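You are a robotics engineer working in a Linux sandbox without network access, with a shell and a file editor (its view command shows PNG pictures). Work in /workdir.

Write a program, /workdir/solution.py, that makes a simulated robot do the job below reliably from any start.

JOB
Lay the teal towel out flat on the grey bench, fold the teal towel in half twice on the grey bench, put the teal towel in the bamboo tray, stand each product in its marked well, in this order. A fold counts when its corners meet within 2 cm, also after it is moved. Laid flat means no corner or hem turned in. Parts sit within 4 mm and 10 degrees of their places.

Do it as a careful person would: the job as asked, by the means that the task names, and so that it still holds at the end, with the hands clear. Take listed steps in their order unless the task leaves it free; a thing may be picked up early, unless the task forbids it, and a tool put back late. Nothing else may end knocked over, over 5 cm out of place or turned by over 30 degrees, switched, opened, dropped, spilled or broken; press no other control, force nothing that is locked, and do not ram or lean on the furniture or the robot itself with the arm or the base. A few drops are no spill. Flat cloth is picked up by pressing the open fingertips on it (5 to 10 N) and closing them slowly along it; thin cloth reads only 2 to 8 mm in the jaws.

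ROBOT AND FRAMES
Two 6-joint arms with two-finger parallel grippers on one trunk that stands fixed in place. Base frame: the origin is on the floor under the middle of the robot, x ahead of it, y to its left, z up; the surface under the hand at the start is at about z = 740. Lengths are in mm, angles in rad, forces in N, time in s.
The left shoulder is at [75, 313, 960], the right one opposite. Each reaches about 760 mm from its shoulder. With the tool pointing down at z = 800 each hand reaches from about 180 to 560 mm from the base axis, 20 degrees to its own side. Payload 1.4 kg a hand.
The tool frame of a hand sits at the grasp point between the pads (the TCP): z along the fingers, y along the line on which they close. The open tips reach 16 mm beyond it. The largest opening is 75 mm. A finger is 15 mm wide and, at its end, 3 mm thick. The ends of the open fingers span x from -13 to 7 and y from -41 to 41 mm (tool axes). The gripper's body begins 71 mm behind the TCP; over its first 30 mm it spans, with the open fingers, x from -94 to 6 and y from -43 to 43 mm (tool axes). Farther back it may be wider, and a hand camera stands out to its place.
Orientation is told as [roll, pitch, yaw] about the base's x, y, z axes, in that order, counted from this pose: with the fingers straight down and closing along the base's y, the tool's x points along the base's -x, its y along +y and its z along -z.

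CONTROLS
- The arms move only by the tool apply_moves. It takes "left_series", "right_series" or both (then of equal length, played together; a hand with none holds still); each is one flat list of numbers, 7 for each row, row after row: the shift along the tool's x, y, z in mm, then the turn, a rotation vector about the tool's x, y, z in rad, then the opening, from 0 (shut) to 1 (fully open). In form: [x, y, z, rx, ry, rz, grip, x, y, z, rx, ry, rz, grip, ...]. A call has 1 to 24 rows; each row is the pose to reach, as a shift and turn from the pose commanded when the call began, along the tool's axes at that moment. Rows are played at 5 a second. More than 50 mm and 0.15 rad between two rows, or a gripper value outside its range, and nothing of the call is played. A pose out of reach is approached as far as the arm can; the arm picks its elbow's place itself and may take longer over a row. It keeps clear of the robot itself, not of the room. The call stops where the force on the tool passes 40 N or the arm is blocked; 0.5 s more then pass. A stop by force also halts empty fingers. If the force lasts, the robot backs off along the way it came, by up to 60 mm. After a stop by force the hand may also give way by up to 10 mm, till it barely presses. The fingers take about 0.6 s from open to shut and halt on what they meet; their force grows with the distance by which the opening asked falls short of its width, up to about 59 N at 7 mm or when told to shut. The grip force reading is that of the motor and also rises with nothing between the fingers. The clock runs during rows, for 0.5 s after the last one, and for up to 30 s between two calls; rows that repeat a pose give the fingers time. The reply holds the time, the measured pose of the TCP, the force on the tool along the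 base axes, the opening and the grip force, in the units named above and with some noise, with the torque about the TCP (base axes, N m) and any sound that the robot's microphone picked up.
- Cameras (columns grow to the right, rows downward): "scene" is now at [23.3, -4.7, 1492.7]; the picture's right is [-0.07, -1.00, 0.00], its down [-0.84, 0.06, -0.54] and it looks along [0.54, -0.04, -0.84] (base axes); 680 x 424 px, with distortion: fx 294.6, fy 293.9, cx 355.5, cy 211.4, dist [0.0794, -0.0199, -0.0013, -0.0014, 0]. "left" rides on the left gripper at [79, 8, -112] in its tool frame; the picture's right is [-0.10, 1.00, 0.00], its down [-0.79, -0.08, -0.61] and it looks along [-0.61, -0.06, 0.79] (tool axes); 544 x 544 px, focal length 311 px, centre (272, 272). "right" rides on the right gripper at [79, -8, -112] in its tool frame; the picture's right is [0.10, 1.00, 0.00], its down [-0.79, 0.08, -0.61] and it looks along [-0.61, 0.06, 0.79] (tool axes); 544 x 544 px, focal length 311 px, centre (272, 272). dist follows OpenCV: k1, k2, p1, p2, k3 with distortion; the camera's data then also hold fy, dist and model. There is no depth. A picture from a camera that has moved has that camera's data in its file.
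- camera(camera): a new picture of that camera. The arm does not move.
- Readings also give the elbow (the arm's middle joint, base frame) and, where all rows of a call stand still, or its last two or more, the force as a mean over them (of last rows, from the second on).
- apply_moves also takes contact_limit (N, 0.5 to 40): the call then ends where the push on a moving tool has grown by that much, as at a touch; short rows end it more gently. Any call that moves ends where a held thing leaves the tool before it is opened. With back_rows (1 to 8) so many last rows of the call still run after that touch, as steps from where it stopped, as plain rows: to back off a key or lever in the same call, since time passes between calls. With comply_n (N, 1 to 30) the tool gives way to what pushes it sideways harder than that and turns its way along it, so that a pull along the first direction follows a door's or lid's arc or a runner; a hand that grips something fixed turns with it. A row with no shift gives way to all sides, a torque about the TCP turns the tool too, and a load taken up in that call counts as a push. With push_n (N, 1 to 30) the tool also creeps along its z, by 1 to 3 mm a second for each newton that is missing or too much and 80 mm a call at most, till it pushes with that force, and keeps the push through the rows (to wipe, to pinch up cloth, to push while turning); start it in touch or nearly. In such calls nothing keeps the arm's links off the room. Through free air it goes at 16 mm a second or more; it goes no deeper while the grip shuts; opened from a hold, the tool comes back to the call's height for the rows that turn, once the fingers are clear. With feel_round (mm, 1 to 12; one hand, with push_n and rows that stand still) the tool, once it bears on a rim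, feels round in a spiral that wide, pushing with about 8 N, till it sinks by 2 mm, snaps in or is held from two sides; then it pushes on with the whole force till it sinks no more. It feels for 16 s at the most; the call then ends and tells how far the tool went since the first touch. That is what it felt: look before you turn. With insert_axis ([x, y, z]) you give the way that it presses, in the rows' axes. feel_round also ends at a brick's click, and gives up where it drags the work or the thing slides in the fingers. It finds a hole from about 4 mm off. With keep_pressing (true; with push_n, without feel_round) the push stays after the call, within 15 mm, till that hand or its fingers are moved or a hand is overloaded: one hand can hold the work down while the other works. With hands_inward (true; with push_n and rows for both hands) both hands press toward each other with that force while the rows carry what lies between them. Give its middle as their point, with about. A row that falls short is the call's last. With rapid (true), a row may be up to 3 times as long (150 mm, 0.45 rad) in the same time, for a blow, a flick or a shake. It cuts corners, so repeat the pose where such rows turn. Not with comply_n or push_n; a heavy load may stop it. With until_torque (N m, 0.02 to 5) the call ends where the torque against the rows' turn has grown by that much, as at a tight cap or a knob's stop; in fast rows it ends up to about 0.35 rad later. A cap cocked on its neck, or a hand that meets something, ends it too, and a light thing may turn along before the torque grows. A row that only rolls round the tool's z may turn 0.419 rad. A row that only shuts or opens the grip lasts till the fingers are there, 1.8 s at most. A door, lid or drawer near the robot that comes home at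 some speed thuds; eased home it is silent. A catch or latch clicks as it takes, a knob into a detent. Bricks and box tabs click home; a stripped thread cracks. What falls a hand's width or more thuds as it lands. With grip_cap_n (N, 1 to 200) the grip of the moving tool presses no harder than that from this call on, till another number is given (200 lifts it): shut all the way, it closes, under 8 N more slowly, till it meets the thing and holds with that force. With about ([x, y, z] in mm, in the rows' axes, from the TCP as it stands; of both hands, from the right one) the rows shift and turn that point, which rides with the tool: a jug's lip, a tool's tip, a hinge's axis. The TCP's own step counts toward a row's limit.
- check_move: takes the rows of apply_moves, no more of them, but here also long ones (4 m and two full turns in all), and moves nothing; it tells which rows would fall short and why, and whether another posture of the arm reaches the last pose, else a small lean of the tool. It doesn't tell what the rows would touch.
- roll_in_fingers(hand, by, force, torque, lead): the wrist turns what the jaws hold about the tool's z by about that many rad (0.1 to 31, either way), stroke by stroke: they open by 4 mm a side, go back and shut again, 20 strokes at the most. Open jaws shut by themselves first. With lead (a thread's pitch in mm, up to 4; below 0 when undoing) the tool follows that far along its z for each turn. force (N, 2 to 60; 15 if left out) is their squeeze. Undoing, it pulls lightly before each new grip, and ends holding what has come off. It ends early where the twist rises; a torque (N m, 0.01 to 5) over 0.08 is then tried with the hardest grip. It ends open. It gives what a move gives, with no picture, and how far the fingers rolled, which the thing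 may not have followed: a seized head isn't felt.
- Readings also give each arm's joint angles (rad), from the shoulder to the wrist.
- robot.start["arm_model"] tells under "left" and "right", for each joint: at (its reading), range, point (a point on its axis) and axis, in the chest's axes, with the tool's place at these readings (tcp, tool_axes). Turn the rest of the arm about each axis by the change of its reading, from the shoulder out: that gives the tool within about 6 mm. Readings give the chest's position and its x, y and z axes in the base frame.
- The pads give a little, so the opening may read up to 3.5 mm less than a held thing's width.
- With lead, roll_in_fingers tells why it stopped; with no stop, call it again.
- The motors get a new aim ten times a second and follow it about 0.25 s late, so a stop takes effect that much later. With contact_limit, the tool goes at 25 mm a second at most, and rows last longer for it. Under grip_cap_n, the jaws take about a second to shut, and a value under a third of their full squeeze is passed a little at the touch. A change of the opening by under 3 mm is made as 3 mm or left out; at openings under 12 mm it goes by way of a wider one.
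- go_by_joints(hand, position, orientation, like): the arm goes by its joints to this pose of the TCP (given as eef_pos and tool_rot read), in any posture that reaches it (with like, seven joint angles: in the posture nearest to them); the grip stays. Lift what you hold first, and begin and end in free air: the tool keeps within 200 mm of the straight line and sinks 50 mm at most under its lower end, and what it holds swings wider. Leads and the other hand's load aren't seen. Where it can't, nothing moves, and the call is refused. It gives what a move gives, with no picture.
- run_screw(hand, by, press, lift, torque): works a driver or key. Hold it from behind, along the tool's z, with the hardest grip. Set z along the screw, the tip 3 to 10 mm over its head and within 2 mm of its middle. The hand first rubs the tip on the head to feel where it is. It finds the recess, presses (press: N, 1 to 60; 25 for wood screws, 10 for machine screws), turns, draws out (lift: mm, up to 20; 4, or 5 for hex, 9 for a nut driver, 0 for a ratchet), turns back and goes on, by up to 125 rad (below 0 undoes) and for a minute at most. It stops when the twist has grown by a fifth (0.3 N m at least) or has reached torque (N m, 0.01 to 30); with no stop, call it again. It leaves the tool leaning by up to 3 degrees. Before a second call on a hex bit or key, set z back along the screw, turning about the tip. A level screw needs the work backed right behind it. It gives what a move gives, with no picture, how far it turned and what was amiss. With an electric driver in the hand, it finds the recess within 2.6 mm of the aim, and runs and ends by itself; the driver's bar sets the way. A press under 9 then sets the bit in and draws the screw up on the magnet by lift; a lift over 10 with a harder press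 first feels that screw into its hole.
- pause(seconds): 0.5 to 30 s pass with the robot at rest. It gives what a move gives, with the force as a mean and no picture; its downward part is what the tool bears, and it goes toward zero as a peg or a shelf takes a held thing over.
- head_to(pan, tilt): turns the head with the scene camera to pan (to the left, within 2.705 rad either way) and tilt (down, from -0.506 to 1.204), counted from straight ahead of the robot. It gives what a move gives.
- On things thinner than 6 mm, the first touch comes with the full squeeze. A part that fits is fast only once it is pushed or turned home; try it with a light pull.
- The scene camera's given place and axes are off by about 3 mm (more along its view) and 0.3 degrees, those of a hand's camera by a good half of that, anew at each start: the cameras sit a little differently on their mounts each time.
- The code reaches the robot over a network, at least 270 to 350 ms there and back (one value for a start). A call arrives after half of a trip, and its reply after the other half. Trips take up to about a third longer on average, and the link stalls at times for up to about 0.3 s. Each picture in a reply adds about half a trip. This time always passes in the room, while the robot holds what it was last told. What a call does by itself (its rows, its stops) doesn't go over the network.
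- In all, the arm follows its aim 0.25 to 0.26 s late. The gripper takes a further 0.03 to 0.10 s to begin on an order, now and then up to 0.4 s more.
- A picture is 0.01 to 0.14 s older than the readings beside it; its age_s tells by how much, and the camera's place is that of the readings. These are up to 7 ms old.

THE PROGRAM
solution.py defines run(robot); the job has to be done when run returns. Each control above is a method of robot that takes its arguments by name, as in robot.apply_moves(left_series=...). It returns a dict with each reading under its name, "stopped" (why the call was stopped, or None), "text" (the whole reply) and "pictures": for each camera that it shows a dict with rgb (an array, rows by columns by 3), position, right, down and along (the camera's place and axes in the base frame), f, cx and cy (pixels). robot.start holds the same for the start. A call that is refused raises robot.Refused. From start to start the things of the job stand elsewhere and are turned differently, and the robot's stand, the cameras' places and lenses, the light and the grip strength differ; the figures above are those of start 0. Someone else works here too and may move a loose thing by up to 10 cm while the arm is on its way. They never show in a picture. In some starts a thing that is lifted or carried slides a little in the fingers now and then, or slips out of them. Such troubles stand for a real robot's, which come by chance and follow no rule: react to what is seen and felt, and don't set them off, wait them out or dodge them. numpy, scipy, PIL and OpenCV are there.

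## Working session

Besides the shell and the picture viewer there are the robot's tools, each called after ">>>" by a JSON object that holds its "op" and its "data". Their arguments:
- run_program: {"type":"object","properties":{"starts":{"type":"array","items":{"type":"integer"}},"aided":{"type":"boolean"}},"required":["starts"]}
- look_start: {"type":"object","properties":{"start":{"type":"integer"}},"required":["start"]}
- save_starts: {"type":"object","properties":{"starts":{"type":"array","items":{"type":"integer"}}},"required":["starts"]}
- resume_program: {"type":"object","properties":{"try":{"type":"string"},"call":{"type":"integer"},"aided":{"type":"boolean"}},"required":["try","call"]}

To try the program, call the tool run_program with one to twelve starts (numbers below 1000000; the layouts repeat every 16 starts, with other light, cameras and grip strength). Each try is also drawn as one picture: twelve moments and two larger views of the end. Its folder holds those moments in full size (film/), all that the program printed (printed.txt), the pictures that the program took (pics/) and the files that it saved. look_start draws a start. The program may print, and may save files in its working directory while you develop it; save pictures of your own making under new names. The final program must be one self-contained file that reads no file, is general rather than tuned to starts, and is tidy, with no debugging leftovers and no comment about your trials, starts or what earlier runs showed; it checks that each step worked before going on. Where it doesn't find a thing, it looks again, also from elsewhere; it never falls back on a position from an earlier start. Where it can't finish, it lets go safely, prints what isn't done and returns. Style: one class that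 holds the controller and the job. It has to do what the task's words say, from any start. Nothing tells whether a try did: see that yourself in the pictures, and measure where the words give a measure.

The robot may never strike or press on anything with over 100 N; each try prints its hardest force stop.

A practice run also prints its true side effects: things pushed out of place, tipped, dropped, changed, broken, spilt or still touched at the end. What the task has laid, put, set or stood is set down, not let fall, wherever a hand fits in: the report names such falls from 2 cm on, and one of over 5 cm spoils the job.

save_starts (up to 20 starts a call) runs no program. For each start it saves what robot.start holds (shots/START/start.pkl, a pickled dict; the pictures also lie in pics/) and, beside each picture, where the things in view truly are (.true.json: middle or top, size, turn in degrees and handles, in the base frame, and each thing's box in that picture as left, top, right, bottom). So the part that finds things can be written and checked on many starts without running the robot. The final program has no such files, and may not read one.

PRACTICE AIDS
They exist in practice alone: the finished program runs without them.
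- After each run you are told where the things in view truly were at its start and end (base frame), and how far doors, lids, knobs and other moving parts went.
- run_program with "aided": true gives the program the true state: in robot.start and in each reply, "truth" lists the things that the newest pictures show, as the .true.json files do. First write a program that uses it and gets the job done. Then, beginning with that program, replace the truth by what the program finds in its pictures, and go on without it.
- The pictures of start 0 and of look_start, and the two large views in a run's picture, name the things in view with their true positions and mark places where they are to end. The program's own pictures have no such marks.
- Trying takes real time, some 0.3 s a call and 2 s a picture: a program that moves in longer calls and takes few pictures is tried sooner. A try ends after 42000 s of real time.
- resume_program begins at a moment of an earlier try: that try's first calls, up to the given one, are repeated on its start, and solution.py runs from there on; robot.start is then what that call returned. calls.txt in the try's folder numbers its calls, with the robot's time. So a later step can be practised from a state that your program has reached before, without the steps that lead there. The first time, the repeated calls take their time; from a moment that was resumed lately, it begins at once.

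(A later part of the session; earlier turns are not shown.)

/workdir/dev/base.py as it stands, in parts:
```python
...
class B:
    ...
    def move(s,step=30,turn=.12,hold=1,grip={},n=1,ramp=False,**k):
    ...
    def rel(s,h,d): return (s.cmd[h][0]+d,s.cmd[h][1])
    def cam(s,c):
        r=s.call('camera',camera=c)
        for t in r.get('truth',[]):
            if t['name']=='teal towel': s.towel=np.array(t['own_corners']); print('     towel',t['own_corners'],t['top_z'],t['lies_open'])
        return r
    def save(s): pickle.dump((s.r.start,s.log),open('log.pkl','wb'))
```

>>> {"op": "run_program", "data": {"starts": [0], "aided": true}}

```text
start 0: the program ran to its end; ended at 57 s after 37 calls; force stops 0; side effects: facial teal towel is still touched; picture: runs/004_start0/film.png
truly, at the start (base frame, mm): teal towel middle [404.0, 1.0, 758.0], its own corners [[280.0, -23.0, 743.0], [403.0, -98.0, 743.0], [526.0, -28.0, 743.0], [370.0, 110.0, 743.0]], 35% lying open; grey bench top [600.0, -55.0, 740.0], turned -90.0 degrees; facial tray top [399.0, -414.0, 745.0], turned -112.0 degrees; facial caddy middle [657.0, 210.0, 750.0], turned 38.0 degrees; small cleanser bottle middle [473.0, 266.0, 792.0], turned -85.0 degrees; small toner bottle middle [478.0, 198.0, 788.0], turned -85.0 degrees; small serum bottle middle [467.0, 334.0, 781.0], turned -85.0 degrees; small mask jar middle [410.0, 193.0, 769.0], turned -85.0 degrees; small cream jar middle [399.0, 328.0, 768.0], turned -85.0 degrees; small eye gel vial middle [405.0, 261.0, 776.0], turned -85.0 degrees; goods board middle [439.0, 263.0, 744.0], turned -85.0 degrees; bamboo tray middle [399.0, -414.0, 751.0], turned -112.0 degrees
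truly, at the end (base frame, mm): teal towel middle [403.0, 7.0, 863.0], its own corners [[377.0, 34.0, 836.0], [421.0, -89.0, 743.0], [481.0, 10.0, 743.0], [357.0, 37.0, 872.0]], 18% lying open; grey bench top [600.0, -55.0, 740.0], turned -90.0 degrees; facial caddy middle [657.0, 210.0, 750.0], turned 38.0 degrees; small cleanser bottle middle [473.0, 266.0, 792.0], turned -85.0 degrees; small toner bottle middle [478.0, 198.0, 788.0], turned -85.0 degrees; small serum bottle middle [467.0, 334.0, 781.0], turned -85.0 degrees; small mask jar middle [410.0, 193.0, 769.0], turned -85.0 degrees; small cream jar middle [399.0, 328.0, 768.0], turned -85.0 degrees; small eye gel vial middle [405.0, 261.0, 776.0], turned -85.0 degrees; goods board middle [439.0, 263.0, 744.0], turned -85.0 degrees
ves t=4.5 clock 36.6 stopped None []
    right at [300.3 -13.  762.2] err [ 0.3  2.  11.2] [ 0.3 -0.3 -0.1] F [-0.5, -1.1, 5.4] q [0.819, 0.778, 0.0, 1.648, 0.71, 1.569, 0.473] gap 40.9 0.1
26 apply_moves t=4.4 clock 38.1 stopped None []
    right at [300.  -13.4 761.8] err [ 0.   1.6 14.8] [ 0.2 -0.2 -0.1] F [-0.9, 0.8, 7.0] q [0.819, 0.778, 0.0, 1.648, 0.71, 1.569, 0.473] gap 40.9 0.0
27 apply_moves t=4.8 clock 39.6 stopped None []
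    right at [299.9 -13.3 761.6] err [-0.1  1.7 18.6] [ 0.2 -0.2 -0.1] F [-0.3, -0.1, 9.4] q [0.82, 0.78, 0.0, 1.648, 0.709, 1.569, 0.473] gap 40.9 0.1
28 camera t=1.9 clock None stopped None ['right']
     towel [[280.0, -22.0, 741.0], [403.0, -98.0, 743.0], [526.0, -28.0, 743.0], [370.0, 110.0, 743.0]] 801.0 0.36
29 apply_moves t=35.7 clock 48.5 stopped None []
    right at [301.  -14.9 761.4] err [ 1.   0.1 18.4] [0.1 0.  0.4] F [-0.4, -1.2, 9.9] q [0.817, 0.782, 0.0, 1.644, 0.714, 1.569, 0.461] gap 0.0 58.5
30 camera t=2.4 clock None stopped None ['right']
     towel [[276.0, -8.0, 742.0], [403.0, -98.0, 743.0], [526.0, -28.0, 743.0], [370.0, 110.0, 743.0]] 801.0 0.35
31 apply_moves t=11.5 clock 51.3 stopped None []
    right at [299.4 -16.6 798.6] err [-0.6 -1.6 -4.4] [-0.1  0.3  0.1] F [1.4, 0.7, -1.2] q [0.815, 0.702, 0.0, 1.618, 0.827, 1.569, 0.466] gap 0.0 58.6
32 camera t=1.7 clock None stopped None ['right']
     towel [[278.0, -14.0, 744.0], [403.0, -98.0, 743.0], [527.0, -28.0, 743.0], [363.0, 100.0, 743.0]] 825.0 0.35
33 camera t=2.5 clock None stopped None ['scene']
     towel [[278.0, -14.0, 744.0], [403.0, -98.0, 743.0], [527.0, -28.0, 743.0], [363.0, 100.0, 743.0]] 825.0 0.35
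34 apply_moves t=10.6 clock 55.3 stopped None []
     >> ['right hand out of reach, approached as far as the arm can: row 10 (row 10: joint 4 at its end (1 is at the shoulder); short by 14.0 mm and 0.0 rad)']
    right at [336.9 -13.9 972.2] err [-13.1   1.1 -50.8] [ 0.1 -0.1 -0.2] F [4.0, 3.3, 1.0] q [0.757, 0.702, 0.0, 0.904, 1.532, 1.571, 0.412] gap 0.0 59.0
35 camera t=1.9 clock None stopped None ['right']
     towel [[381.0, 39.0, 837.0], [421.0, -89.0, 743.0], [481.0, 10.0, 743.0], [356.0, 38.0, 872.0]] 999.0 0.18
36 camera t=2.1 clock None stopped None ['scene']
     towel [[380.0, 35.0, 836.0], [421.0, -89.0, 743.0], [481.0, 10.0, 743.0], [356.0, 37.0, 872.0]] 999.0 0.17
37 camera t=2.2 clock None stopped None ['left']
     towel [[379.0, 34.0, 836.0], [421.0, -89.0, 743.0], [481.0, 10.0, 743.0], [356.0, 38.0, 872.0]] 999.0 0.17
```

```bash
cd /workdir; head -60 runs/004_start0/printed.txt | cut -c1-190; cat > dev/mont.py <<'EOF'
import sys,glob,cv2,numpy as np,os
run=glob.glob(f'/workdir/runs/{sys.argv[1]}_*')[0]
fs=sorted(glob.glob(run+'/pics/*.png'))[3:]
if len(sys.argv)>2:
    sel=sys.argv[2]
    if ':' in sel:
        a,b=map(int,sel.split(':')); fs=[f for f in fs if a<=int(os.path.basename(f).split('_')[0])<=b]
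    else: fs=[f for f in fs if int(os.path.basename(f).split('_')[0]) in map(int,sel.split(','))]
if len(sys.argv)>3: fs=[f for f in fs if any(k in os.path.basename(f) for k in sys.argv[3].split(','))]
S=400 if len(fs)>6 else 544
W=4 if len(fs)>6 else 3
o=[]
for f in fs:
    im=cv2.imread(f)
    if 'scene' in f: im=im[60:350,215:505]
    else: im=im[::-1,::-1]
    im=cv2.resize(im,(S,S),interpolation=cv2.INTER_CUBIC); cv2.putText(im,os.path.basename(f)[:-4],(5,20),0,.6,(0,255,255),2); o.append(im)
while len(o)%W: o.append(np.zeros_like(o[0]))
cv2.imwrite('/workdir/tmp/a.png',np.vstack([np.hstack(o[i:i+W]) for i in range(0,len(o),W)]))
EOF
python3 dev/mont.py 004
```

```text
1 apply_moves t=2.6 clock 3.1 stopped None []
    left at [297.6 201.8 949.7] err [-2.4  1.8 -0.3] [ 0.1  0.1 -0.2] F [-1.5, 1.0, -0.4] q [0.361, 0.119, 0.0, 1.82, 1.206, 1.573, 0.185] gap 74.9 0.0
    right at [ 299.9 -199.5  949.8] err [-0.1  0.5 -0.2] [-0.3  0.2 -0.1] F [0.7, 1.0, 0.9] q [0.367, 0.131, 0.0, 1.806, 1.211, 1.574, 0.194] gap 74.9 0.1
2 apply_moves t=2.2 clock 5.8 stopped None []
    right at [297.4 -16.3 801.9] err [-2.6 -1.3  1.9] [-0.1  0.2 -0. ] F [-1.5, -2.5, 0.5] q [0.819, 0.691, 0.0, 1.623, 0.831, 1.569, 0.469] gap 74.9 0.2
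3 apply_moves t=1.8 clock 7.4 stopped None []
    right at [297.4 -16.2 801.9] err [-2.6 -1.2  1.9] [-0.1  0.2 -0. ] F [-1.6, -1.6, 1.0] q [0.819, 0.691, 0.0, 1.623, 0.831, 1.569, 0.469] gap 74.9 0.0
4 apply_moves t=1.1 clock 8.7 stopped None []
    right at [301.5 -13.7 801.7] err [-1.5  1.3  1.7] [ 0.2 -0.2 -0.1] F [-1.6, -1.7, 0.7] q [0.817, 0.702, 0.0, 1.604, 0.833, 1.569, 0.469] gap 74.9 0.0
5 apply_moves t=1.1 clock 10.0 stopped None []
    right at [304.6 -13.2 800.8] err [-1.4  1.8  0.8] [ 0.3 -0.2 -0.2] F [-1.6, -1.4, 1.0] q [0.812, 0.709, 0.0, 1.593, 0.833, 1.569, 0.466] gap 74.9 0.0
6 apply_moves t=1.1 clock 11.2 stopped None []
    right at [308.4 -12.7 800.9] err [-0.6  2.3  0.9] [ 0.3 -0.2 -0.2] F [-2.2, -1.5, -0.9] q [0.806, 0.717, 0.0, 1.578, 0.84, 1.569, 0.461] gap 74.9 0.1
7 apply_moves t=1.4 clock 12.5 stopped None []
    right at [307.  -12.8 800.4] err [1.  2.2 0.4] [ 0.3 -0.2 -0.1] F [2.0, 2.2, 0.8] q [0.808, 0.717, 0.0, 1.581, 0.838, 1.569, 0.461] gap 74.9 0.2
8 apply_moves t=1.1 clock 13.8 stopped None []
    right at [301.9 -16.  797.3] err [-1.1 -1.  -2.7] [-0.4  0.4 -0. ] F [2.1, 0.8, -0.7] q [0.812, 0.716, 0.0, 1.599, 0.836, 1.569, 0.463] gap 74.9 0.0
9 apply_moves t=1.2 clock 15.1 stopped None []
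    right at [299.2 -16.3 797.5] err [-0.8 -1.3 -2.5] [-0.4  0.5 -0. ] F [0.8, 0.8, -0.9] q [0.817, 0.71, 0.0, 1.611, 0.831, 1.569, 0.466] gap 74.9 0.0
10 apply_moves t=1.2 clock 16.3 stopped None []
    right at [299.1 -14.  798.1] err [-0.9 -2.  -1.9] [-0.2  0.2  0.1] F [1.6, 1.1, -0.2] q [0.82, 0.71, 0.0, 1.606, 0.831, 1.569, 0.469] gap 74.9 0.0
11 apply_moves t=1.5 clock 17.6 stopped None []
    right at [300.4  -9.9 800.4] err [ 0.4 -0.9  0.4] [ 0.3 -0.1  0.1] F [-1.9, -0.3, -0.2] q [0.826, 0.71, 0.0, 1.593, 0.834, 1.569, 0.475] gap 74.9 0.1
12 apply_moves t=1.1 clock 18.9 stopped None []
    right at [300.7 -10.3 800.5] err [0.7 1.7 0.5] [ 0.2 -0.1 -0. ] F [0.9, 0.7, 0.3] q [0.824, 0.71, 0.0, 1.593, 0.834, 1.569, 0.475] gap 74.9 0.1
13 apply_moves t=1.3 clock 20.3 stopped None []
    right at [298.5 -14.5 798. ] err [-1.5  0.5 -2. ] [-0.4  0.3 -0.1] F [1.7, 0.6, -0.4] q [0.82, 0.709, 0.0, 1.607, 0.833, 1.569, 0.473] gap 74.9 0.0
14 apply_moves t=1.2 clock 21.6 stopped None []
    right at [298.6 -14.4 800.2] err [-1.4  0.6 -2.8] [-0.2  0.2 -0.1] F [0.7, 0.9, -1.6] q [0.82, 0.703, 0.0, 1.607, 0.834, 1.569, 0.473] gap 74.9 0.0
15 apply_moves t=1.5 clock 22.9 stopped None []
    right at [297.8 -14.4 801.9] err [-2.2  0.6 -4.1] [-0.4  0.4 -0.1] F [2.1, 2.7, -1.1] q [0.822, 0.7, 0.0, 1.606, 0.843, 1.569, 0.473] gap 74.9 0.1
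16 apply_moves t=1.1 clock 24.2 stopped None []
    right at [298.7 -14.3 801.4] err [-1.3  0.7 -1.6] [-0.2  0.2 -0.1] F [-0.8, 0.6, 0.2] q [0.82, 0.702, 0.0, 1.606, 0.84, 1.569, 0.473] gap 74.9 0.1
17 apply_moves t=1.2 clock 25.5 stopped None []
    right at [299.  -13.8 801. ] err [-1.   1.2  1. ] [-0.   0.1 -0.1] F [4.6, 5.2, 0.0] q [0.82, 0.702, 0.0, 1.609, 0.834, 1.569, 0.473] gap 74.9 0.0
18 apply_moves t=1.7 clock 26.8 stopped None []
    right at [299.9 -12.7 778.1] err [-0.1  2.3  3.1] [ 0.1  0.  -0.1] F [0.2, -0.2, 0.9] q [0.82, 0.749, 0.0, 1.627, 0.764, 1.569, 0.475] gap 40.9 0.1
19 camera t=1.2 clock None stopped None ['right']
     towel [[280.0, -23.0, 743.0], [403.0, -98.0, 743.0], [526.0, -28.0, 743.0], [370.0, 110.0, 743.0]] 801.0 0.35
20 apply_moves t=2.2 clock 28.9 stopped None []
    right at [299.7 -12.9 774. ] err [-0.3  2.1  3. ] [ 0.1  0.  -0.1] F [0.5, 0.2, 0.5] q [0.82, 0.756, 0.0, 1.634, 0.75, 1.569, 0.475] gap 40.9 0.1
21 apply_moves t=3.0 clock 30.4 stopped None []
    right at [299.4 -13.4 770.1] err [-0.6  1.6  3.1] [ 0.1  0.  -0.2] F [-0.4, 0.4, 0.8] q [0.82, 0.763, 0.0, 1.639, 0.74, 1.569, 0.475] gap 40.9 0.1
22 apply_moves t=5.1 clock 32.0 stopped None []
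    right at [299.9 -13.3 765.7] err [-0.1  1.7  2.7] [ 0.3 -0.  -0.1] F [0.1, 0.7, 0.9] q [0.82, 0.771, 0.0, 1.642, 0.723, 1.569, 0.473] gap 40.9 0.1
23 apply_moves t=5.9 clock 33.5 stopped None []
    right at [300.1 -13.4 763.7] err [0.1 1.6 4.7] [ 0.4 -0.2 -0.1] F [0.2, 1.1, 1.6] q [0.819, 0.773, 0.0, 1.648, 0.714, 1.569, 0.473] gap 40.9 0.1
24 apply_moves t=5.7 clock 35.1 stopped None []
    right at [300.2 -13.  762.7] err [0.2 2.  7.7] [ 0.2 -0.2 -0.1] F [0.0, -0.2, 3.1] q [0.82, 0.777, 0.0, 1.648, 0.71, 1.569, 0.473] gap 40.9 0.1
25 apply_moves t=4.5 clock 36.6 stopped None []
    right at [300.3 -13.  762.2] err [ 0.3  2.  11.2] [ 0.3 -0.3 -0.1] F [-0.5, -1.1, 5.4] q [0.819, 0.778, 0.0, 1.648, 0.71, 1.569, 0.473] gap 40.9 0.1
26 apply_moves t=4.4 clock 38.1 stopped None []
    right at [300.  -13.4 761.8] err [ 0.   1.6 14.8] [ 0.2 -0.2 -0.1] F [-0.9, 0.8, 7.0] q [0.819, 0.778, 0.0, 1.648, 0.71, 1.569, 0.473] gap 40.9 0.0
27 apply_moves t=4.8 clock 39.6 stopped None []
    right at [299.9 -13.3 761.6] err [-0.1  1.7 18.6] [ 0.2 -0.2 -0.1] F [-0.3, -0.1, 9.4] q [0.82, 0.78, 0.0, 1.648, 0.709, 1.569, 0.473] gap 40.9 0.1
28 camera t=1.9 clock None stopped None ['right']
     towel [[280.0, -22.0, 741.0], [403.0, -98.0, 743.0], [526.0, -28.0, 743.0], [370.0, 110.0, 743.0]] 801.0 0.36
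29 apply_moves t=35.7 clock 48.5 stopped None []
    right at [301.  -14.9 761.4] err [ 1.   0.1 18.4] [0.1 0.  0.4] F [-0.4, -1.2, 9.9] q [0.817, 0.782, 0.0, 1.644, 0.714, 1.569, 0.461] gap 0.0 58.5
30 camera t=2.4 clock None stopped None ['right']
```

View /workdir/tmp/a.png

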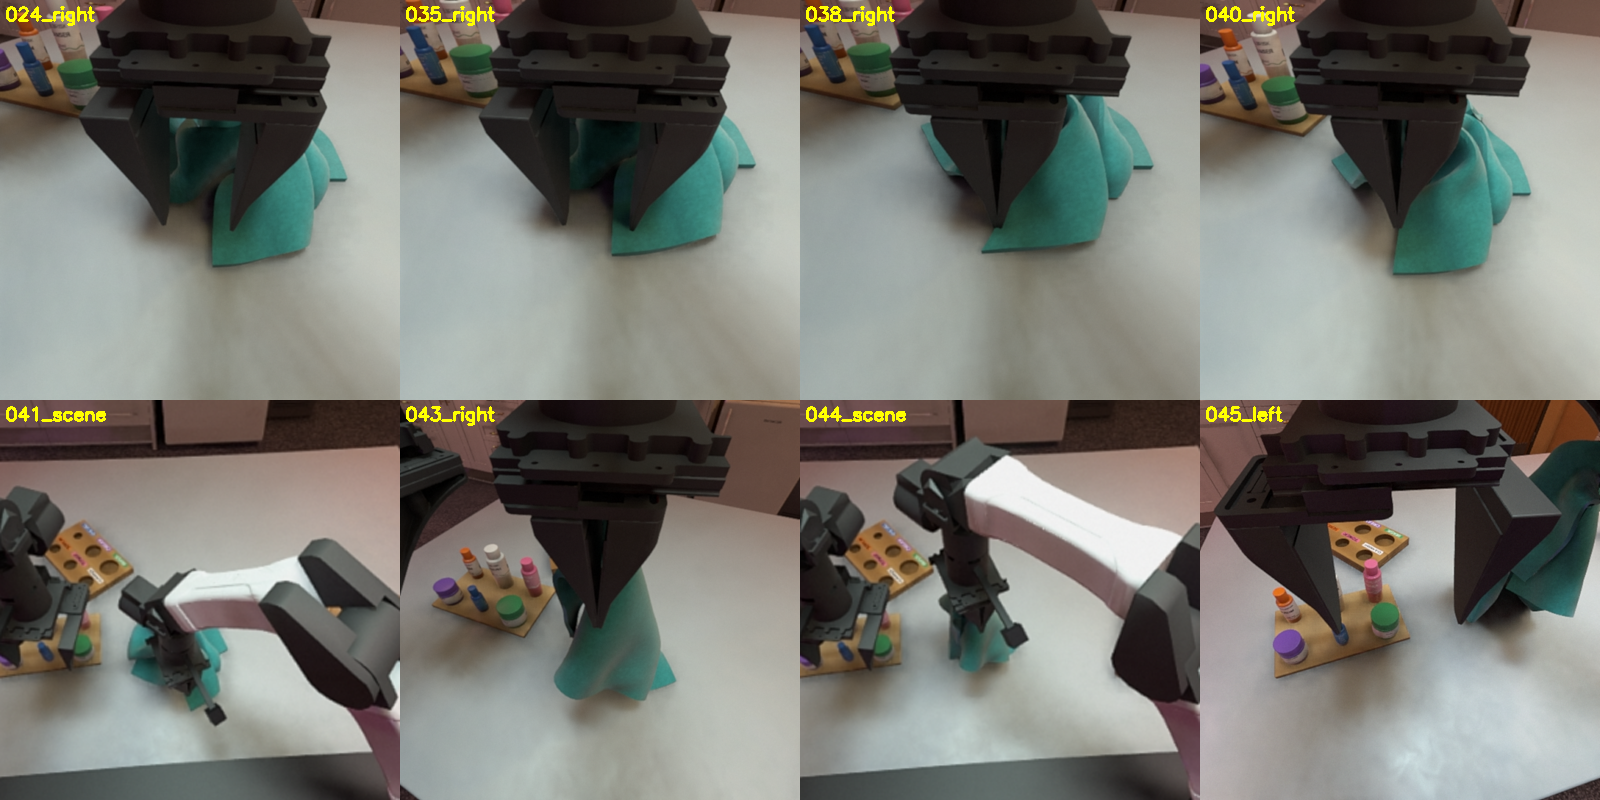

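```bash
cd /workdir; cat > dev/geo.py <<'EOF'
import cv2,numpy as np,json,pickle,glob
from scipy.spatial.transform import Rotation as Rot
np.set_printoptions(suppress=True,linewidth=200)
def load(f):
    c=json.load(open(f[:-4]+'.json')); c['rgb']=cv2.imread(f)[...,::-1].copy(); return c
def proj(c,P):
    P=np.asarray(P,float); d=P-c['position']; z=d@np.array(c['along']); x=d@np.array(c['right'])/z; y=d@np.array(c['down'])/z
    if 'dist' in c:
        k1,k2,p1,p2,k3=c['dist']; r=x*x+y*y; s=1+k1*r+k2*r*r+k3*r**3
        x,y=x*s+2*p1*x*y+p2*(r+2*x*x),y*s+p1*(r+2*y*y)+2*p2*x*y
    return np.stack([c['f']*x+c['cx']-.5,c.get('fy',c['f'])*y+c['cy']-.5],-1)
def top(c,x0,x1,y0,y1,z,S=2,grid=50):
    Y,X=np.meshgrid(y1-np.arange((y1-y0)*S)/S,x1-np.arange((x1-x0)*S)/S)
    o=cv2.remap(c['rgb'],proj(c,np.dstack([X,Y,X*0+z])).astype('f4'),None,cv2.INTER_CUBIC)[...,::-1].copy()
    if grid:
        for x in range(-1000,1200,grid):
            r=int((x1-x)*S); cv2.line(o,(0,r),(12,r),(0,255,255),1); cv2.putText(o,str(x),(14,r+4),0,.4,(0,255,255),1)
            k=int((y1-x)*S); cv2.line(o,(k,0),(k,12),(0,255,255),1); cv2.putText(o,str(x),(k-10,24),0,.4,(0,255,255),1)
            for y in range(-1000,1200,grid): cv2.circle(o,(int((y1-y)*S),r),1,(0,0,255),-1)
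    return o
EOF
python3 -c "
import sys; sys.path.insert(0,'dev')
from geo import *
o=[top(load('runs/003_start0/pics/'+n+'.png'),250,560,-130,150,743,2.5) for n in ['002_scene','004_right']]
cv2.imwrite('tmp/a.png',np.hstack(o))
"
```

```text
(no output)
```

View /workdir/tmp/a.png

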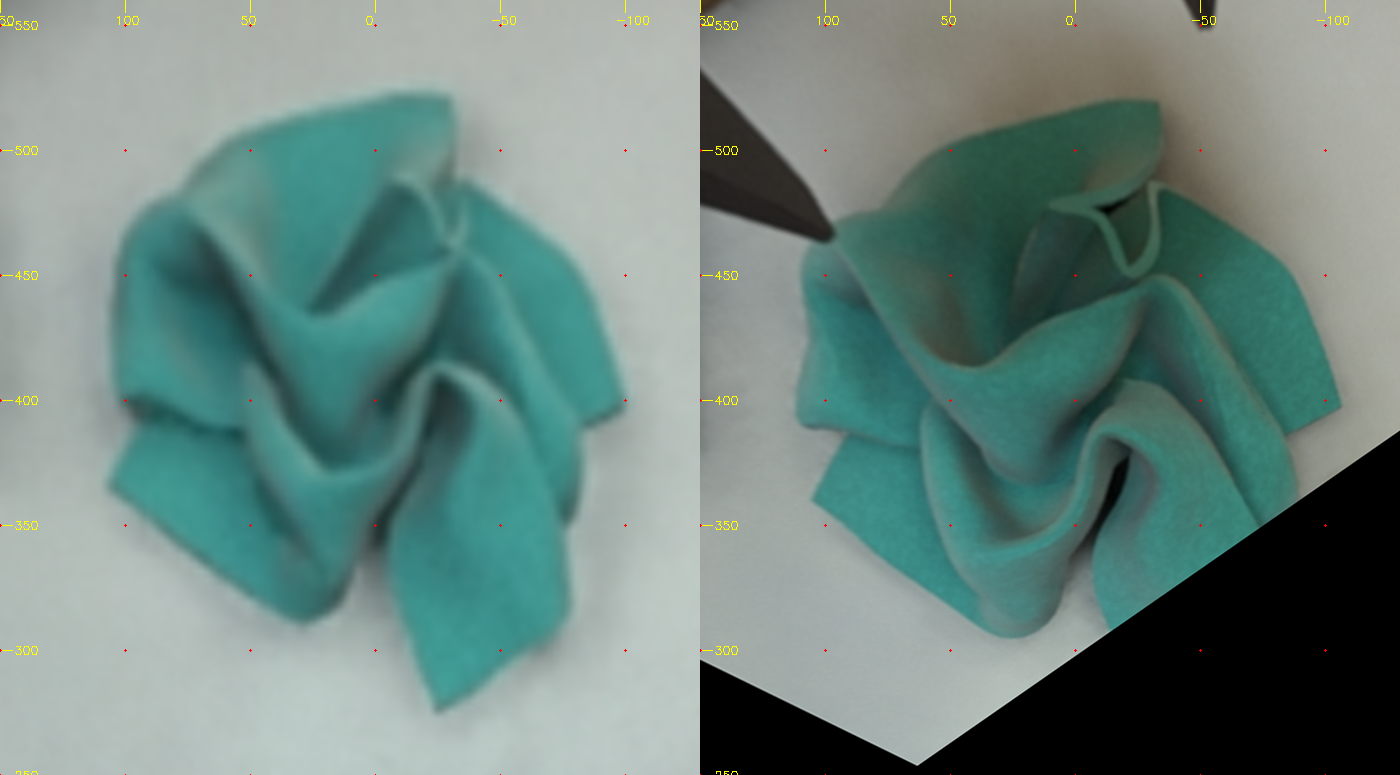

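```bash
cd /workdir; cat > dev/kin.py <<'EOF'
import numpy as np
from scipy.spatial.transform import Rotation as Rot
R0=np.diag([-1.,1.,-1.])
def rot(rpy): return Rot.from_euler('xyz',rpy).as_matrix()@R0
def ori(yaw=0,tilt=0,roll=0):
    return Rot.from_euler('z',yaw,degrees=True).as_matrix()@Rot.from_euler('y',-tilt,degrees=True).as_matrix()@Rot.from_euler('x',roll,degrees=True).as_matrix()@R0
def ik(h,p,R):
    "returns azimuth, shoulder, elbow, pitch, side, roll ; None if out of reach"
    b=np.array([60,300 if h=='left' else -300,960.])
    W=np.array(p)-166.5*R[:,2]-44.3*R[:,0]-b
    a=np.arctan2(W[1],W[0]); er=np.array([np.cos(a),np.sin(a),0]); et=np.array([-np.sin(a),np.cos(a),0])
    z=R[:,2]; side=np.arcsin(z@et); P=np.arctan2(z@er,z[2])%(2*np.pi)
    r=W@er-20-73.8*np.sin(P); v=W[2]-73.8*np.cos(P); d=np.hypot(r,v)
    c=(d*d-264**2-252.2**2)/(2*264*252.2)
    if abs(c)>1: return None
    e=np.arccos(c); sh=np.arctan2(r,v)-np.arctan2(252.2*np.sin(e),264+252.2*c); el=e+.2402
    x0=er*np.cos(P)-np.array([0,0,1])*np.sin(P)
    roll=np.arctan2(R[:,0]@np.cross(z,x0),R[:,0]@x0)
    return np.array([a,sh,el,P-sh-el,side,roll])
EOF
python3 -c "
import sys; sys.path.insert(0,'dev')
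from kin import *; import pickle
np.set_printoptions(suppress=True,precision=3)
for run in['003_start0','004_start0']:
  s,l=pickle.load(open(f'runs/{run}/log.pkl','rb'))
  for e in l[:17:2]+l[-4:]:
    r=e[2]
    if 'left_eef_pos' in r:
        for h in('left','right'): print(h,ik(h,r[h+'_eef_pos'],rot(r[h+'_tool_rot'])),r[h+'_joint angles'])
print(ik('left',[380,150,900],ori(-90,75)),ik('left',[380,120,900],ori(-70,75)))
" | uniq | tail -32
```

```text
right [-0.722  0.117  1.705  1.323 -0.006 -0.196] [-0.723, 0.115, 0.0, 1.707, 1.325, 1.578, -0.197]
left [0.723 0.121 1.688 1.33  0.002 0.203] [-0.723, 0.12, 0.0, 1.689, 1.33, 1.573, -0.202]
right [ 0.614  1.032  0.548  1.523 -0.002  0.104] [0.614, 1.03, 0.0, 0.555, 1.52, 1.574, 0.105]
left None [0.145, 1.183, 0.0, 0.276, 1.318, 1.569, -0.021]
right [-0.733  0.12   1.707  1.312  0.001 -0.209] [-0.733, 0.119, 0.0, 1.707, 1.311, 1.571, -0.209]
left [ 0.11   0.517  1.231  1.366 -0.021  0.29 ] [-0.11, 0.517, 0.0, 1.232, 1.367, 1.55, -0.29]
right [-0.734  0.121  1.706  1.312  0.001 -0.21 ] [-0.733, 0.12, 0.0, 1.707, 1.311, 1.571, -0.209]
left [-0.149  0.903  1.14   0.373 -0.019  0.022] [0.148, 0.902, 0.0, 1.141, 0.372, 1.55, -0.023]
right [-0.733  0.121  1.706  1.312  0.001 -0.209] [-0.733, 0.12, 0.0, 1.707, 1.311, 1.571, -0.209]
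left [ 0.11   0.517  1.231  1.366 -0.021  0.29 ] [-0.11, 0.517, 0.0, 1.232, 1.367, 1.55, -0.29]
right [-0.734  0.121  1.706  1.312  0.001 -0.21 ] [-0.733, 0.12, 0.0, 1.707, 1.311, 1.571, -0.209]
left [-0.361  0.118  1.821  1.206  0.001 -0.183] [0.361, 0.119, 0.0, 1.82, 1.206, 1.573, 0.185]
right [ 0.366  0.132  1.806  1.21  -0.004  0.193] [0.367, 0.131, 0.0, 1.806, 1.211, 1.574, 0.194]
left [-0.361  0.119  1.82   1.206  0.001 -0.183] [0.361, 0.119, 0.0, 1.82, 1.206, 1.573, 0.183]
right [0.819 0.693 1.619 0.833 0.002 0.47 ] [0.819, 0.691, 0.0, 1.623, 0.831, 1.569, 0.469]
left [-0.362  0.119  1.82   1.206  0.001 -0.184] [0.361, 0.119, 0.0, 1.82, 1.206, 1.573, 0.183]
right [0.812 0.71  1.591 0.834 0.    0.466] [0.812, 0.709, 0.0, 1.593, 0.833, 1.569, 0.466]
left [-0.361  0.119  1.82   1.206  0.001 -0.183] [0.361, 0.119, 0.0, 1.82, 1.206, 1.573, 0.185]
right [0.808 0.718 1.58  0.838 0.    0.461] [0.808, 0.717, 0.0, 1.581, 0.838, 1.569, 0.461]
left [-0.362  0.119  1.819  1.206  0.001 -0.184] [0.361, 0.119, 0.0, 1.82, 1.206, 1.573, 0.185]
right [0.816 0.712 1.607 0.835 0.001 0.467] [0.817, 0.71, 0.0, 1.611, 0.831, 1.569, 0.466]
left [-0.362  0.12   1.819  1.207  0.001 -0.184] [0.361, 0.119, 0.0, 1.82, 1.206, 1.573, 0.185]
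right [0.824 0.71  1.593 0.833 0.002 0.473] [0.826, 0.71, 0.0, 1.593, 0.834, 1.569, 0.475]
left [-0.362  0.12   1.819  1.207  0.001 -0.184] [0.361, 0.119, 0.0, 1.819, 1.206, 1.573, 0.185]
right [ 0.821  0.71   1.606  0.833 -0.     0.474] [0.82, 0.709, 0.0, 1.607, 0.833, 1.569, 0.473]
left [-0.362  0.12   1.818  1.207  0.001 -0.184] [0.361, 0.119, 0.0, 1.819, 1.206, 1.573, 0.185]
right [0.822 0.703 1.601 0.847 0.001 0.475] [0.822, 0.7, 0.0, 1.606, 0.843, 1.569, 0.473]
left [-0.362  0.12   1.818  1.207  0.001 -0.184] [0.363, 0.119, 0.0, 1.819, 1.206, 1.573, 0.185]
right [0.82  0.702 1.606 0.835 0.001 0.473] [0.82, 0.702, 0.0, 1.609, 0.834, 1.569, 0.473]
left [-0.363  0.121  1.816  1.207  0.002 -0.185] [0.363, 0.12, 0.0, 1.819, 1.206, 1.573, 0.185]
right [0.757 0.704 0.903 1.533 0.001 0.411] [0.757, 0.702, 0.0, 0.904, 1.532, 1.571, 0.412]
[-0.002  0.366  2.067  0.702 -1.309  1.563] [-0.146  0.127  2.598 -0.641 -1.016  0.447]
```

```bash
cd /workdir; cat dev/base.py > solution.py; cat >> solution.py <<'EOF'
def run(robot):
    b=B(robot)
    b.move(left=([330,200,930],ori(-60,60)),right=([330,-100,860],ori(30)))
    b.move(left=([330,130,910],ori(-70,70)),right=([280,-90,810],ori(20)))
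    b.cam('left');b.cam('scene')
    b.move(right=([280,-90,810],ori(110)))
    b.cam('left')
    b.move(grip={'right':0})
    b.cam('left')
    b.move(right=([280,-90,810],ori(20)))
    b.cam('left')
    b.move(left=([330,200,930],ori(-60,60)),right=([301,-33,800],ori(-20,25)),grip={'right':.5})
    b.move(right=([301,-33,770],ori(-20,25)))
    b.cam('right')
    b.move(right=b.rel('right',[0,0,-28]),step=5,hold=2)
    b.cam('right')
    b.move(grip={'right':0},hold=6,grip_cap_n=6)
    b.cam('right')
    b.move(grip={'right':0},hold=2,grip_cap_n=200)
    b.move(right=b.rel('right',[0,0,60]),step=10)
    b.cam('right');b.cam('scene')
    b.move(right=b.rel('right',[0,-50,150]),step=20)
    b.cam('right');b.cam('scene');b.cam('left')
    b.save()
EOF
```

```text
(no output)
```

>>> {"op": "run_program", "data": {"starts": [0], "aided": true}}

```text
start 0: the program ran to its end; ended at 38 s after 25 calls; force stops 0; side effects: none; picture: runs/005_start0/film.png
truly, at the start (base frame, mm): teal towel middle [404.0, 1.0, 758.0], its own corners [[280.0, -23.0, 743.0], [403.0, -98.0, 743.0], [526.0, -28.0, 743.0], [370.0, 110.0, 743.0]], 35% lying open; grey bench top [600.0, -55.0, 740.0], turned -90.0 degrees; facial tray top [399.0, -414.0, 745.0], turned -112.0 degrees; facial caddy middle [657.0, 210.0, 750.0], turned 38.0 degrees; small cleanser bottle middle [473.0, 266.0, 792.0], turned -85.0 degrees; small toner bottle middle [478.0, 198.0, 788.0], turned -85.0 degrees; small serum bottle middle [467.0, 334.0, 781.0], turned -85.0 degrees; small mask jar middle [410.0, 193.0, 769.0], turned -85.0 degrees; small cream jar middle [399.0, 328.0, 768.0], turned -85.0 degrees; small eye gel vial middle [405.0, 261.0, 776.0], turned -85.0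 degrees; goods board middle [439.0, 263.0, 744.0], turned -85.0 degrees; bamboo tray middle [399.0, -414.0, 751.0], turned -112.0 degrees
truly, at the end (base frame, mm): teal towel middle [404.0, 1.0, 758.0], its own corners [[280.0, -23.0, 743.0], [403.0, -98.0, 743.0], [526.0, -28.0, 743.0], [370.0, 110.0, 743.0]], 35% lying open; grey bench top [600.0, -55.0, 740.0], turned -90.0 degrees; facial tray top [399.0, -414.0, 745.0], turned -112.0 degrees; facial caddy middle [657.0, 210.0, 750.0], turned 38.0 degrees; small cleanser bottle middle [473.0, 266.0, 792.0], turned -85.0 degrees; small toner bottle middle [478.0, 198.0, 788.0], turned -85.0 degrees; small mask jar middle [410.0, 193.0, 769.0], turned -85.0 degrees; small cream jar middle [399.0, 328.0, 768.0], turned -85.0 degrees; small eye gel vial middle [405.0, 261.0, 776.0], turned -85.0 degrees; goods board middle [439.0, 263.0, 744.0], turned -85.0 degrees; bamboo tray middle [399.0, -414.0, 751.0], turned -112.0 degrees
, 0.511, 1.986, 1.234] gap 38.1 0.0
13 camera t=1.1 clock None stopped None ['right']
     towel [[280.0, -23.0, 743.0], [403.0, -98.0, 743.0], [526.0, -28.0, 743.0], [370.0, 110.0, 743.0]] 801.0 0.35
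14 apply_moves t=1.2 clock 22.5 stopped None []
     >> ["right hand out of reach, approached as far as the arm can: row 1 (row 1: the arm would meet the robot's body; short by 4.0 mm and 0.0 rad)"]
    right at [300.5 -32.6 792.6] err [-0.5  0.4 50.6] [ 0.1 -0.   0.3] F [0.2, -1.1, 3.4] q [0.92, 0.483, 0.0, 2.009, 0.51, 1.984, 1.234] gap 38.1 0.0
15 camera t=1.0 clock None stopped None ['right']
     towel [[280.0, -23.0, 743.0], [403.0, -98.0, 743.0], [526.0, -28.0, 743.0], [370.0, 110.0, 743.0]] 801.0 0.35
16 apply_moves t=4.6 clock 27.5 stopped None []
    right at [300.8 -32.4 792.5] err [-0.2  0.6 50.5] [0.2 0.  0.4] F [0.9, 2.3, 1.8] q [0.918, 0.482, 0.0, 2.009, 0.506, 1.983, 1.23] gap 0.0 33.5
17 camera t=1.2 clock None stopped None ['right']
     towel [[280.0, -23.0, 743.0], [403.0, -98.0, 743.0], [526.0, -28.0, 743.0], [370.0, 110.0, 743.0]] 801.0 0.35
18 apply_moves t=1.6 clock 29.5 stopped None []
    right at [300.8 -32.4 792.5] err [-0.2  0.6 50.5] [0.2 0.  0.3] F [1.2, 0.9, 1.6] q [0.918, 0.482, 0.0, 2.009, 0.506, 1.983, 1.23] gap 0.0 34.0
19 apply_moves t=2.3 clock 31.9 stopped None []
    right at [298.7 -34.6 846.9] err [-2.3 -1.6 44.9] [-0.2  0.3  0.5] F [0.6, -0.8, -0.7] q [0.918, 0.365, 0.0, 1.929, 0.714, 1.983, 1.23] gap 0.0 34.2
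20 camera t=0.8 clock None stopped None ['right']
     towel [[280.0, -23.0, 743.0], [403.0, -98.0, 743.0], [526.0, -28.0, 743.0], [370.0, 110.0, 743.0]] 801.0 0.35
21 camera t=1.3 clock None stopped None ['scene']
     towel [[280.0, -23.0, 743.0], [403.0, -98.0, 743.0], [526.0, -28.0, 743.0], [370.0, 110.0, 743.0]] 801.0 0.35
22 apply_moves t=2.8 clock 35.7 stopped None []
    right at [299.9 -82.5 997.1] err [-1.1  0.5 45.1] [-0.3 -0.   0.2] F [-1.5, -0.9, -1.9] q [0.826, 0.101, 0.0, 1.644, 1.22, 1.974, 1.133] gap 0.0 33.9
23 camera t=1.1 clock None stopped None ['right']
     towel [[280.0, -23.0, 743.0], [403.0, -98.0, 743.0], [526.0, -28.0, 743.0], [370.0, 110.0, 743.0]] 801.0 0.35
24 camera t=1.1 clock None stopped None ['scene']
     towel [[280.0, -23.0, 743.0], [403.0, -98.0, 743.0], [526.0, -28.0, 743.0], [370.0, 110.0, 743.0]] 801.0 0.35
25 camera t=1.1 clock None stopped None ['left']
     towel [[280.0, -23.0, 743.0], [403.0, -98.0, 743.0], [526.0, -28.0, 743.0], [370.0, 110.0, 743.0]] 801.0 0.35
```

```bash
cd /workdir; tail -n +15 runs/005_start0/printed.txt | cut -c1-190; python3 dev/mont.py 005
```

```text
7 apply_moves t=1.8 clock 12.3 stopped None []
    right at [279.8 -89.9 808.4] err [-0.2  0.1 -1.6] [-0.2  0.1  0. ] F [1.5, 0.4, -0.2] q [0.887, 0.41, 0.0, 2.056, 0.681, 1.571, -1.031] gap 0.0 45.0
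8 camera t=1.1 clock None stopped None ['left']
     towel [[280.0, -23.0, 743.0], [403.0, -98.0, 743.0], [526.0, -28.0, 743.0], [370.0, 110.0, 743.0]] 801.0 0.35
9 apply_moves t=4.1 clock 16.8 stopped None []
    right at [279.8 -89.6 808.8] err [-0.2  0.4 -1.2] [-0.2  0.1  0.4] F [0.7, 2.1, 0.1] q [0.712, 0.473, 0.0, 1.955, 0.717, 1.571, 0.358] gap 0.0 45.5
10 camera t=0.8 clock None stopped None ['left']
     towel [[280.0, -23.0, 743.0], [403.0, -98.0, 743.0], [526.0, -28.0, 743.0], [370.0, 110.0, 743.0]] 801.0 0.35
11 apply_moves t=2.7 clock 19.8 stopped None []
    left at [328.1 199.1 928. ] err [-1.9 -0.9 -2. ] [ 0.   0.2 -0.2] F [0.7, 0.7, -1.9] q [-0.024, -0.347, 0.0, 2.573, 0.232, 0.705, -0.745] gap 74.9 0.1
    right at [300.3 -33.2 801.9] err [-0.7 -0.2  1.9] [ 0.1 -0.1  0.3] F [-0.1, -1.0, 1.8] q [0.918, 0.457, 0.0, 2.004, 0.538, 1.986, 1.234] gap 38.1 0.1
12 apply_moves t=1.4 clock 20.9 stopped None []
     >> ["right hand out of reach, approached as far as the arm can: row 1 (row 1: the arm would meet the robot's body; short by 20.0 mm and 0.0 rad)"]
    right at [300.4 -32.6 793.3] err [-0.6  0.4 23.3] [ 0.1 -0.1  0.2] F [0.0, 0.1, 1.3] q [0.918, 0.48, 0.0, 2.009, 0.511, 1.986, 1.234] gap 38.1 0.0
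13 camera t=1.1 clock None stopped None ['right']
     towel [[280.0, -23.0, 743.0], [403.0, -98.0, 743.0], [526.0, -28.0, 743.0], [370.0, 110.0, 743.0]] 801.0 0.35
14 apply_moves t=1.2 clock 22.5 stopped None []
     >> ["right hand out of reach, approached as far as the arm can: row 1 (row 1: the arm would meet the robot's body; short by 4.0 mm and 0.0 rad)"]
    right at [300.5 -32.6 792.6] err [-0.5  0.4 50.6] [ 0.1 -0.   0.3] F [0.2, -1.1, 3.4] q [0.92, 0.483, 0.0, 2.009, 0.51, 1.984, 1.234] gap 38.1 0.0
15 camera t=1.0 clock None stopped None ['right']
     towel [[280.0, -23.0, 743.0], [403.0, -98.0, 743.0], [526.0, -28.0, 743.0], [370.0, 110.0, 743.0]] 801.0 0.35
16 apply_moves t=4.6 clock 27.5 stopped None []
    right at [300.8 -32.4 792.5] err [-0.2  0.6 50.5] [0.2 0.  0.4] F [0.9, 2.3, 1.8] q [0.918, 0.482, 0.0, 2.009, 0.506, 1.983, 1.23] gap 0.0 33.5
17 camera t=1.2 clock None stopped None ['right']
     towel [[280.0, -23.0, 743.0], [403.0, -98.0, 743.0], [526.0, -28.0, 743.0], [370.0, 110.0, 743.0]] 801.0 0.35
18 apply_moves t=1.6 clock 29.5 stopped None []
    right at [300.8 -32.4 792.5] err [-0.2  0.6 50.5] [0.2 0.  0.3] F [1.2, 0.9, 1.6] q [0.918, 0.482, 0.0, 2.009, 0.506, 1.983, 1.23] gap 0.0 34.0
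19 apply_moves t=2.3 clock 31.9 stopped None []
    right at [298.7 -34.6 846.9] err [-2.3 -1.6 44.9] [-0.2  0.3  0.5] F [0.6, -0.8, -0.7] q [0.918, 0.365, 0.0, 1.929, 0.714, 1.983, 1.23] gap 0.0 34.2
20 camera t=0.8 clock None stopped None ['right']
     towel [[280.0, -23.0, 743.0], [403.0, -98.0, 743.0], [526.0, -28.0, 743.0], [370.0, 110.0, 743.0]] 801.0 0.35
21 camera t=1.3 clock None stopped None ['scene']
     towel [[280.0, -23.0, 743.0], [403.0, -98.0, 743.0], [526.0, -28.0, 743.0], [370.0, 110.0, 743.0]] 801.0 0.35
22 apply_moves t=2.8 clock 35.7 stopped None []
    right at [299.9 -82.5 997.1] err [-1.1  0.5 45.1] [-0.3 -0.   0.2] F [-1.5, -0.9, -1.9] q [0.826, 0.101, 0.0, 1.644, 1.22, 1.974, 1.133] gap 0.0 33.9
23 camera t=1.1 clock None stopped None ['right']
     towel [[280.0, -23.0, 743.0], [403.0, -98.0, 743.0], [526.0, -28.0, 743.0], [370.0, 110.0, 743.0]] 801.0 0.35
24 camera t=1.1 clock None stopped None ['scene']
     towel [[280.0, -23.0, 743.0], [403.0, -98.0, 743.0], [526.0, -28.0, 743.0], [370.0, 110.0, 743.0]] 801.0 0.35
25 camera t=1.1 clock None stopped None ['left']
     towel [[280.0, -23.0, 743.0], [403.0, -98.0, 743.0], [526.0, -28.0, 743.0], [370.0, 110.0, 743.0]] 801.0 0.35
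```

View /workdir/tmp/a.png

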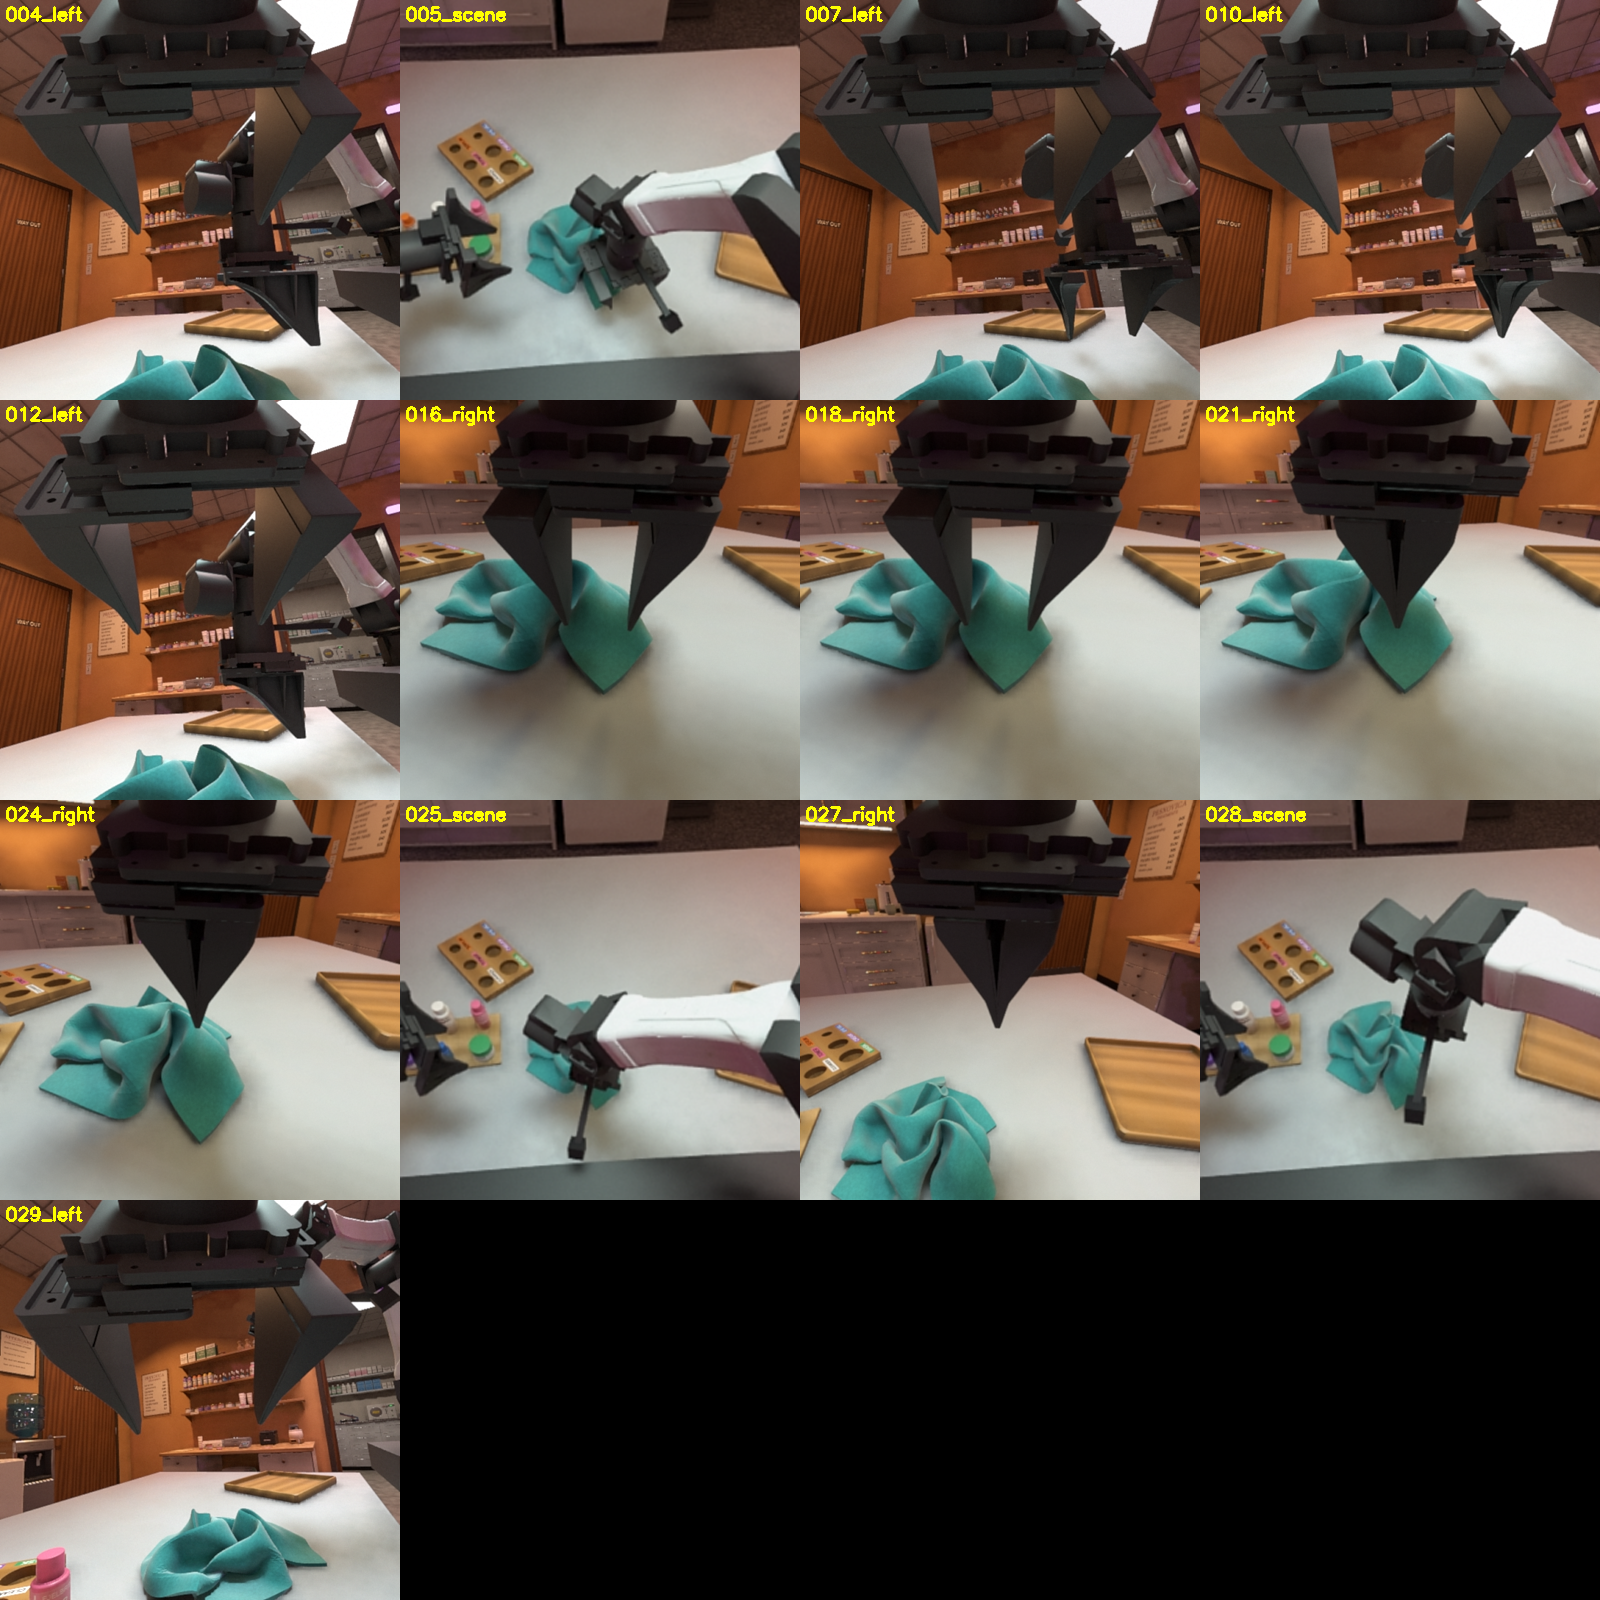

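```bash
cd /workdir; cat > tmp/t2.py <<'EOF'
import sys; sys.path.insert(0,'dev')
from geo import *; from kin import *
s,l=pickle.load(open('runs/005_start0/log.pkl','rb'))
o=[]
for k,ax,off in ((9,0,0),(5,1,-10),(7,1,-10)):
    c=l[k][2]['pictures']['left']; r=l[k-1][2]; p=np.array(r['right_eef_pos']); R=rot(r['right_tool_rot'])
    S=2.4
    A,Z=np.meshgrid(np.arange(-120*S,120*S)/S,np.arange(-260*S,40*S)/S)
    P=p+A[...,None]*R[:,ax]+Z[...,None]*R[:,2]+off*R[:,1-ax]
    im=cv2.remap(c['rgb'],proj(c,P).astype('f4'),None,cv2.INTER_CUBIC)[...,::-1]
    im=((im/255.)**.5*255).astype('u1').copy()
    for a in range(-120,121,20):
        for z in range(-260,41,20): cv2.circle(im,(int((a+120)*S),int((z+260)*S)),2 if a*z else 3,(0,255,255) if a*z else (0,0,255),-1)
    o.append(im)
cv2.imwrite('tmp/a.png',np.hstack(o))
EOF
python3 tmp/t2.py
```

```text
(no output)
```

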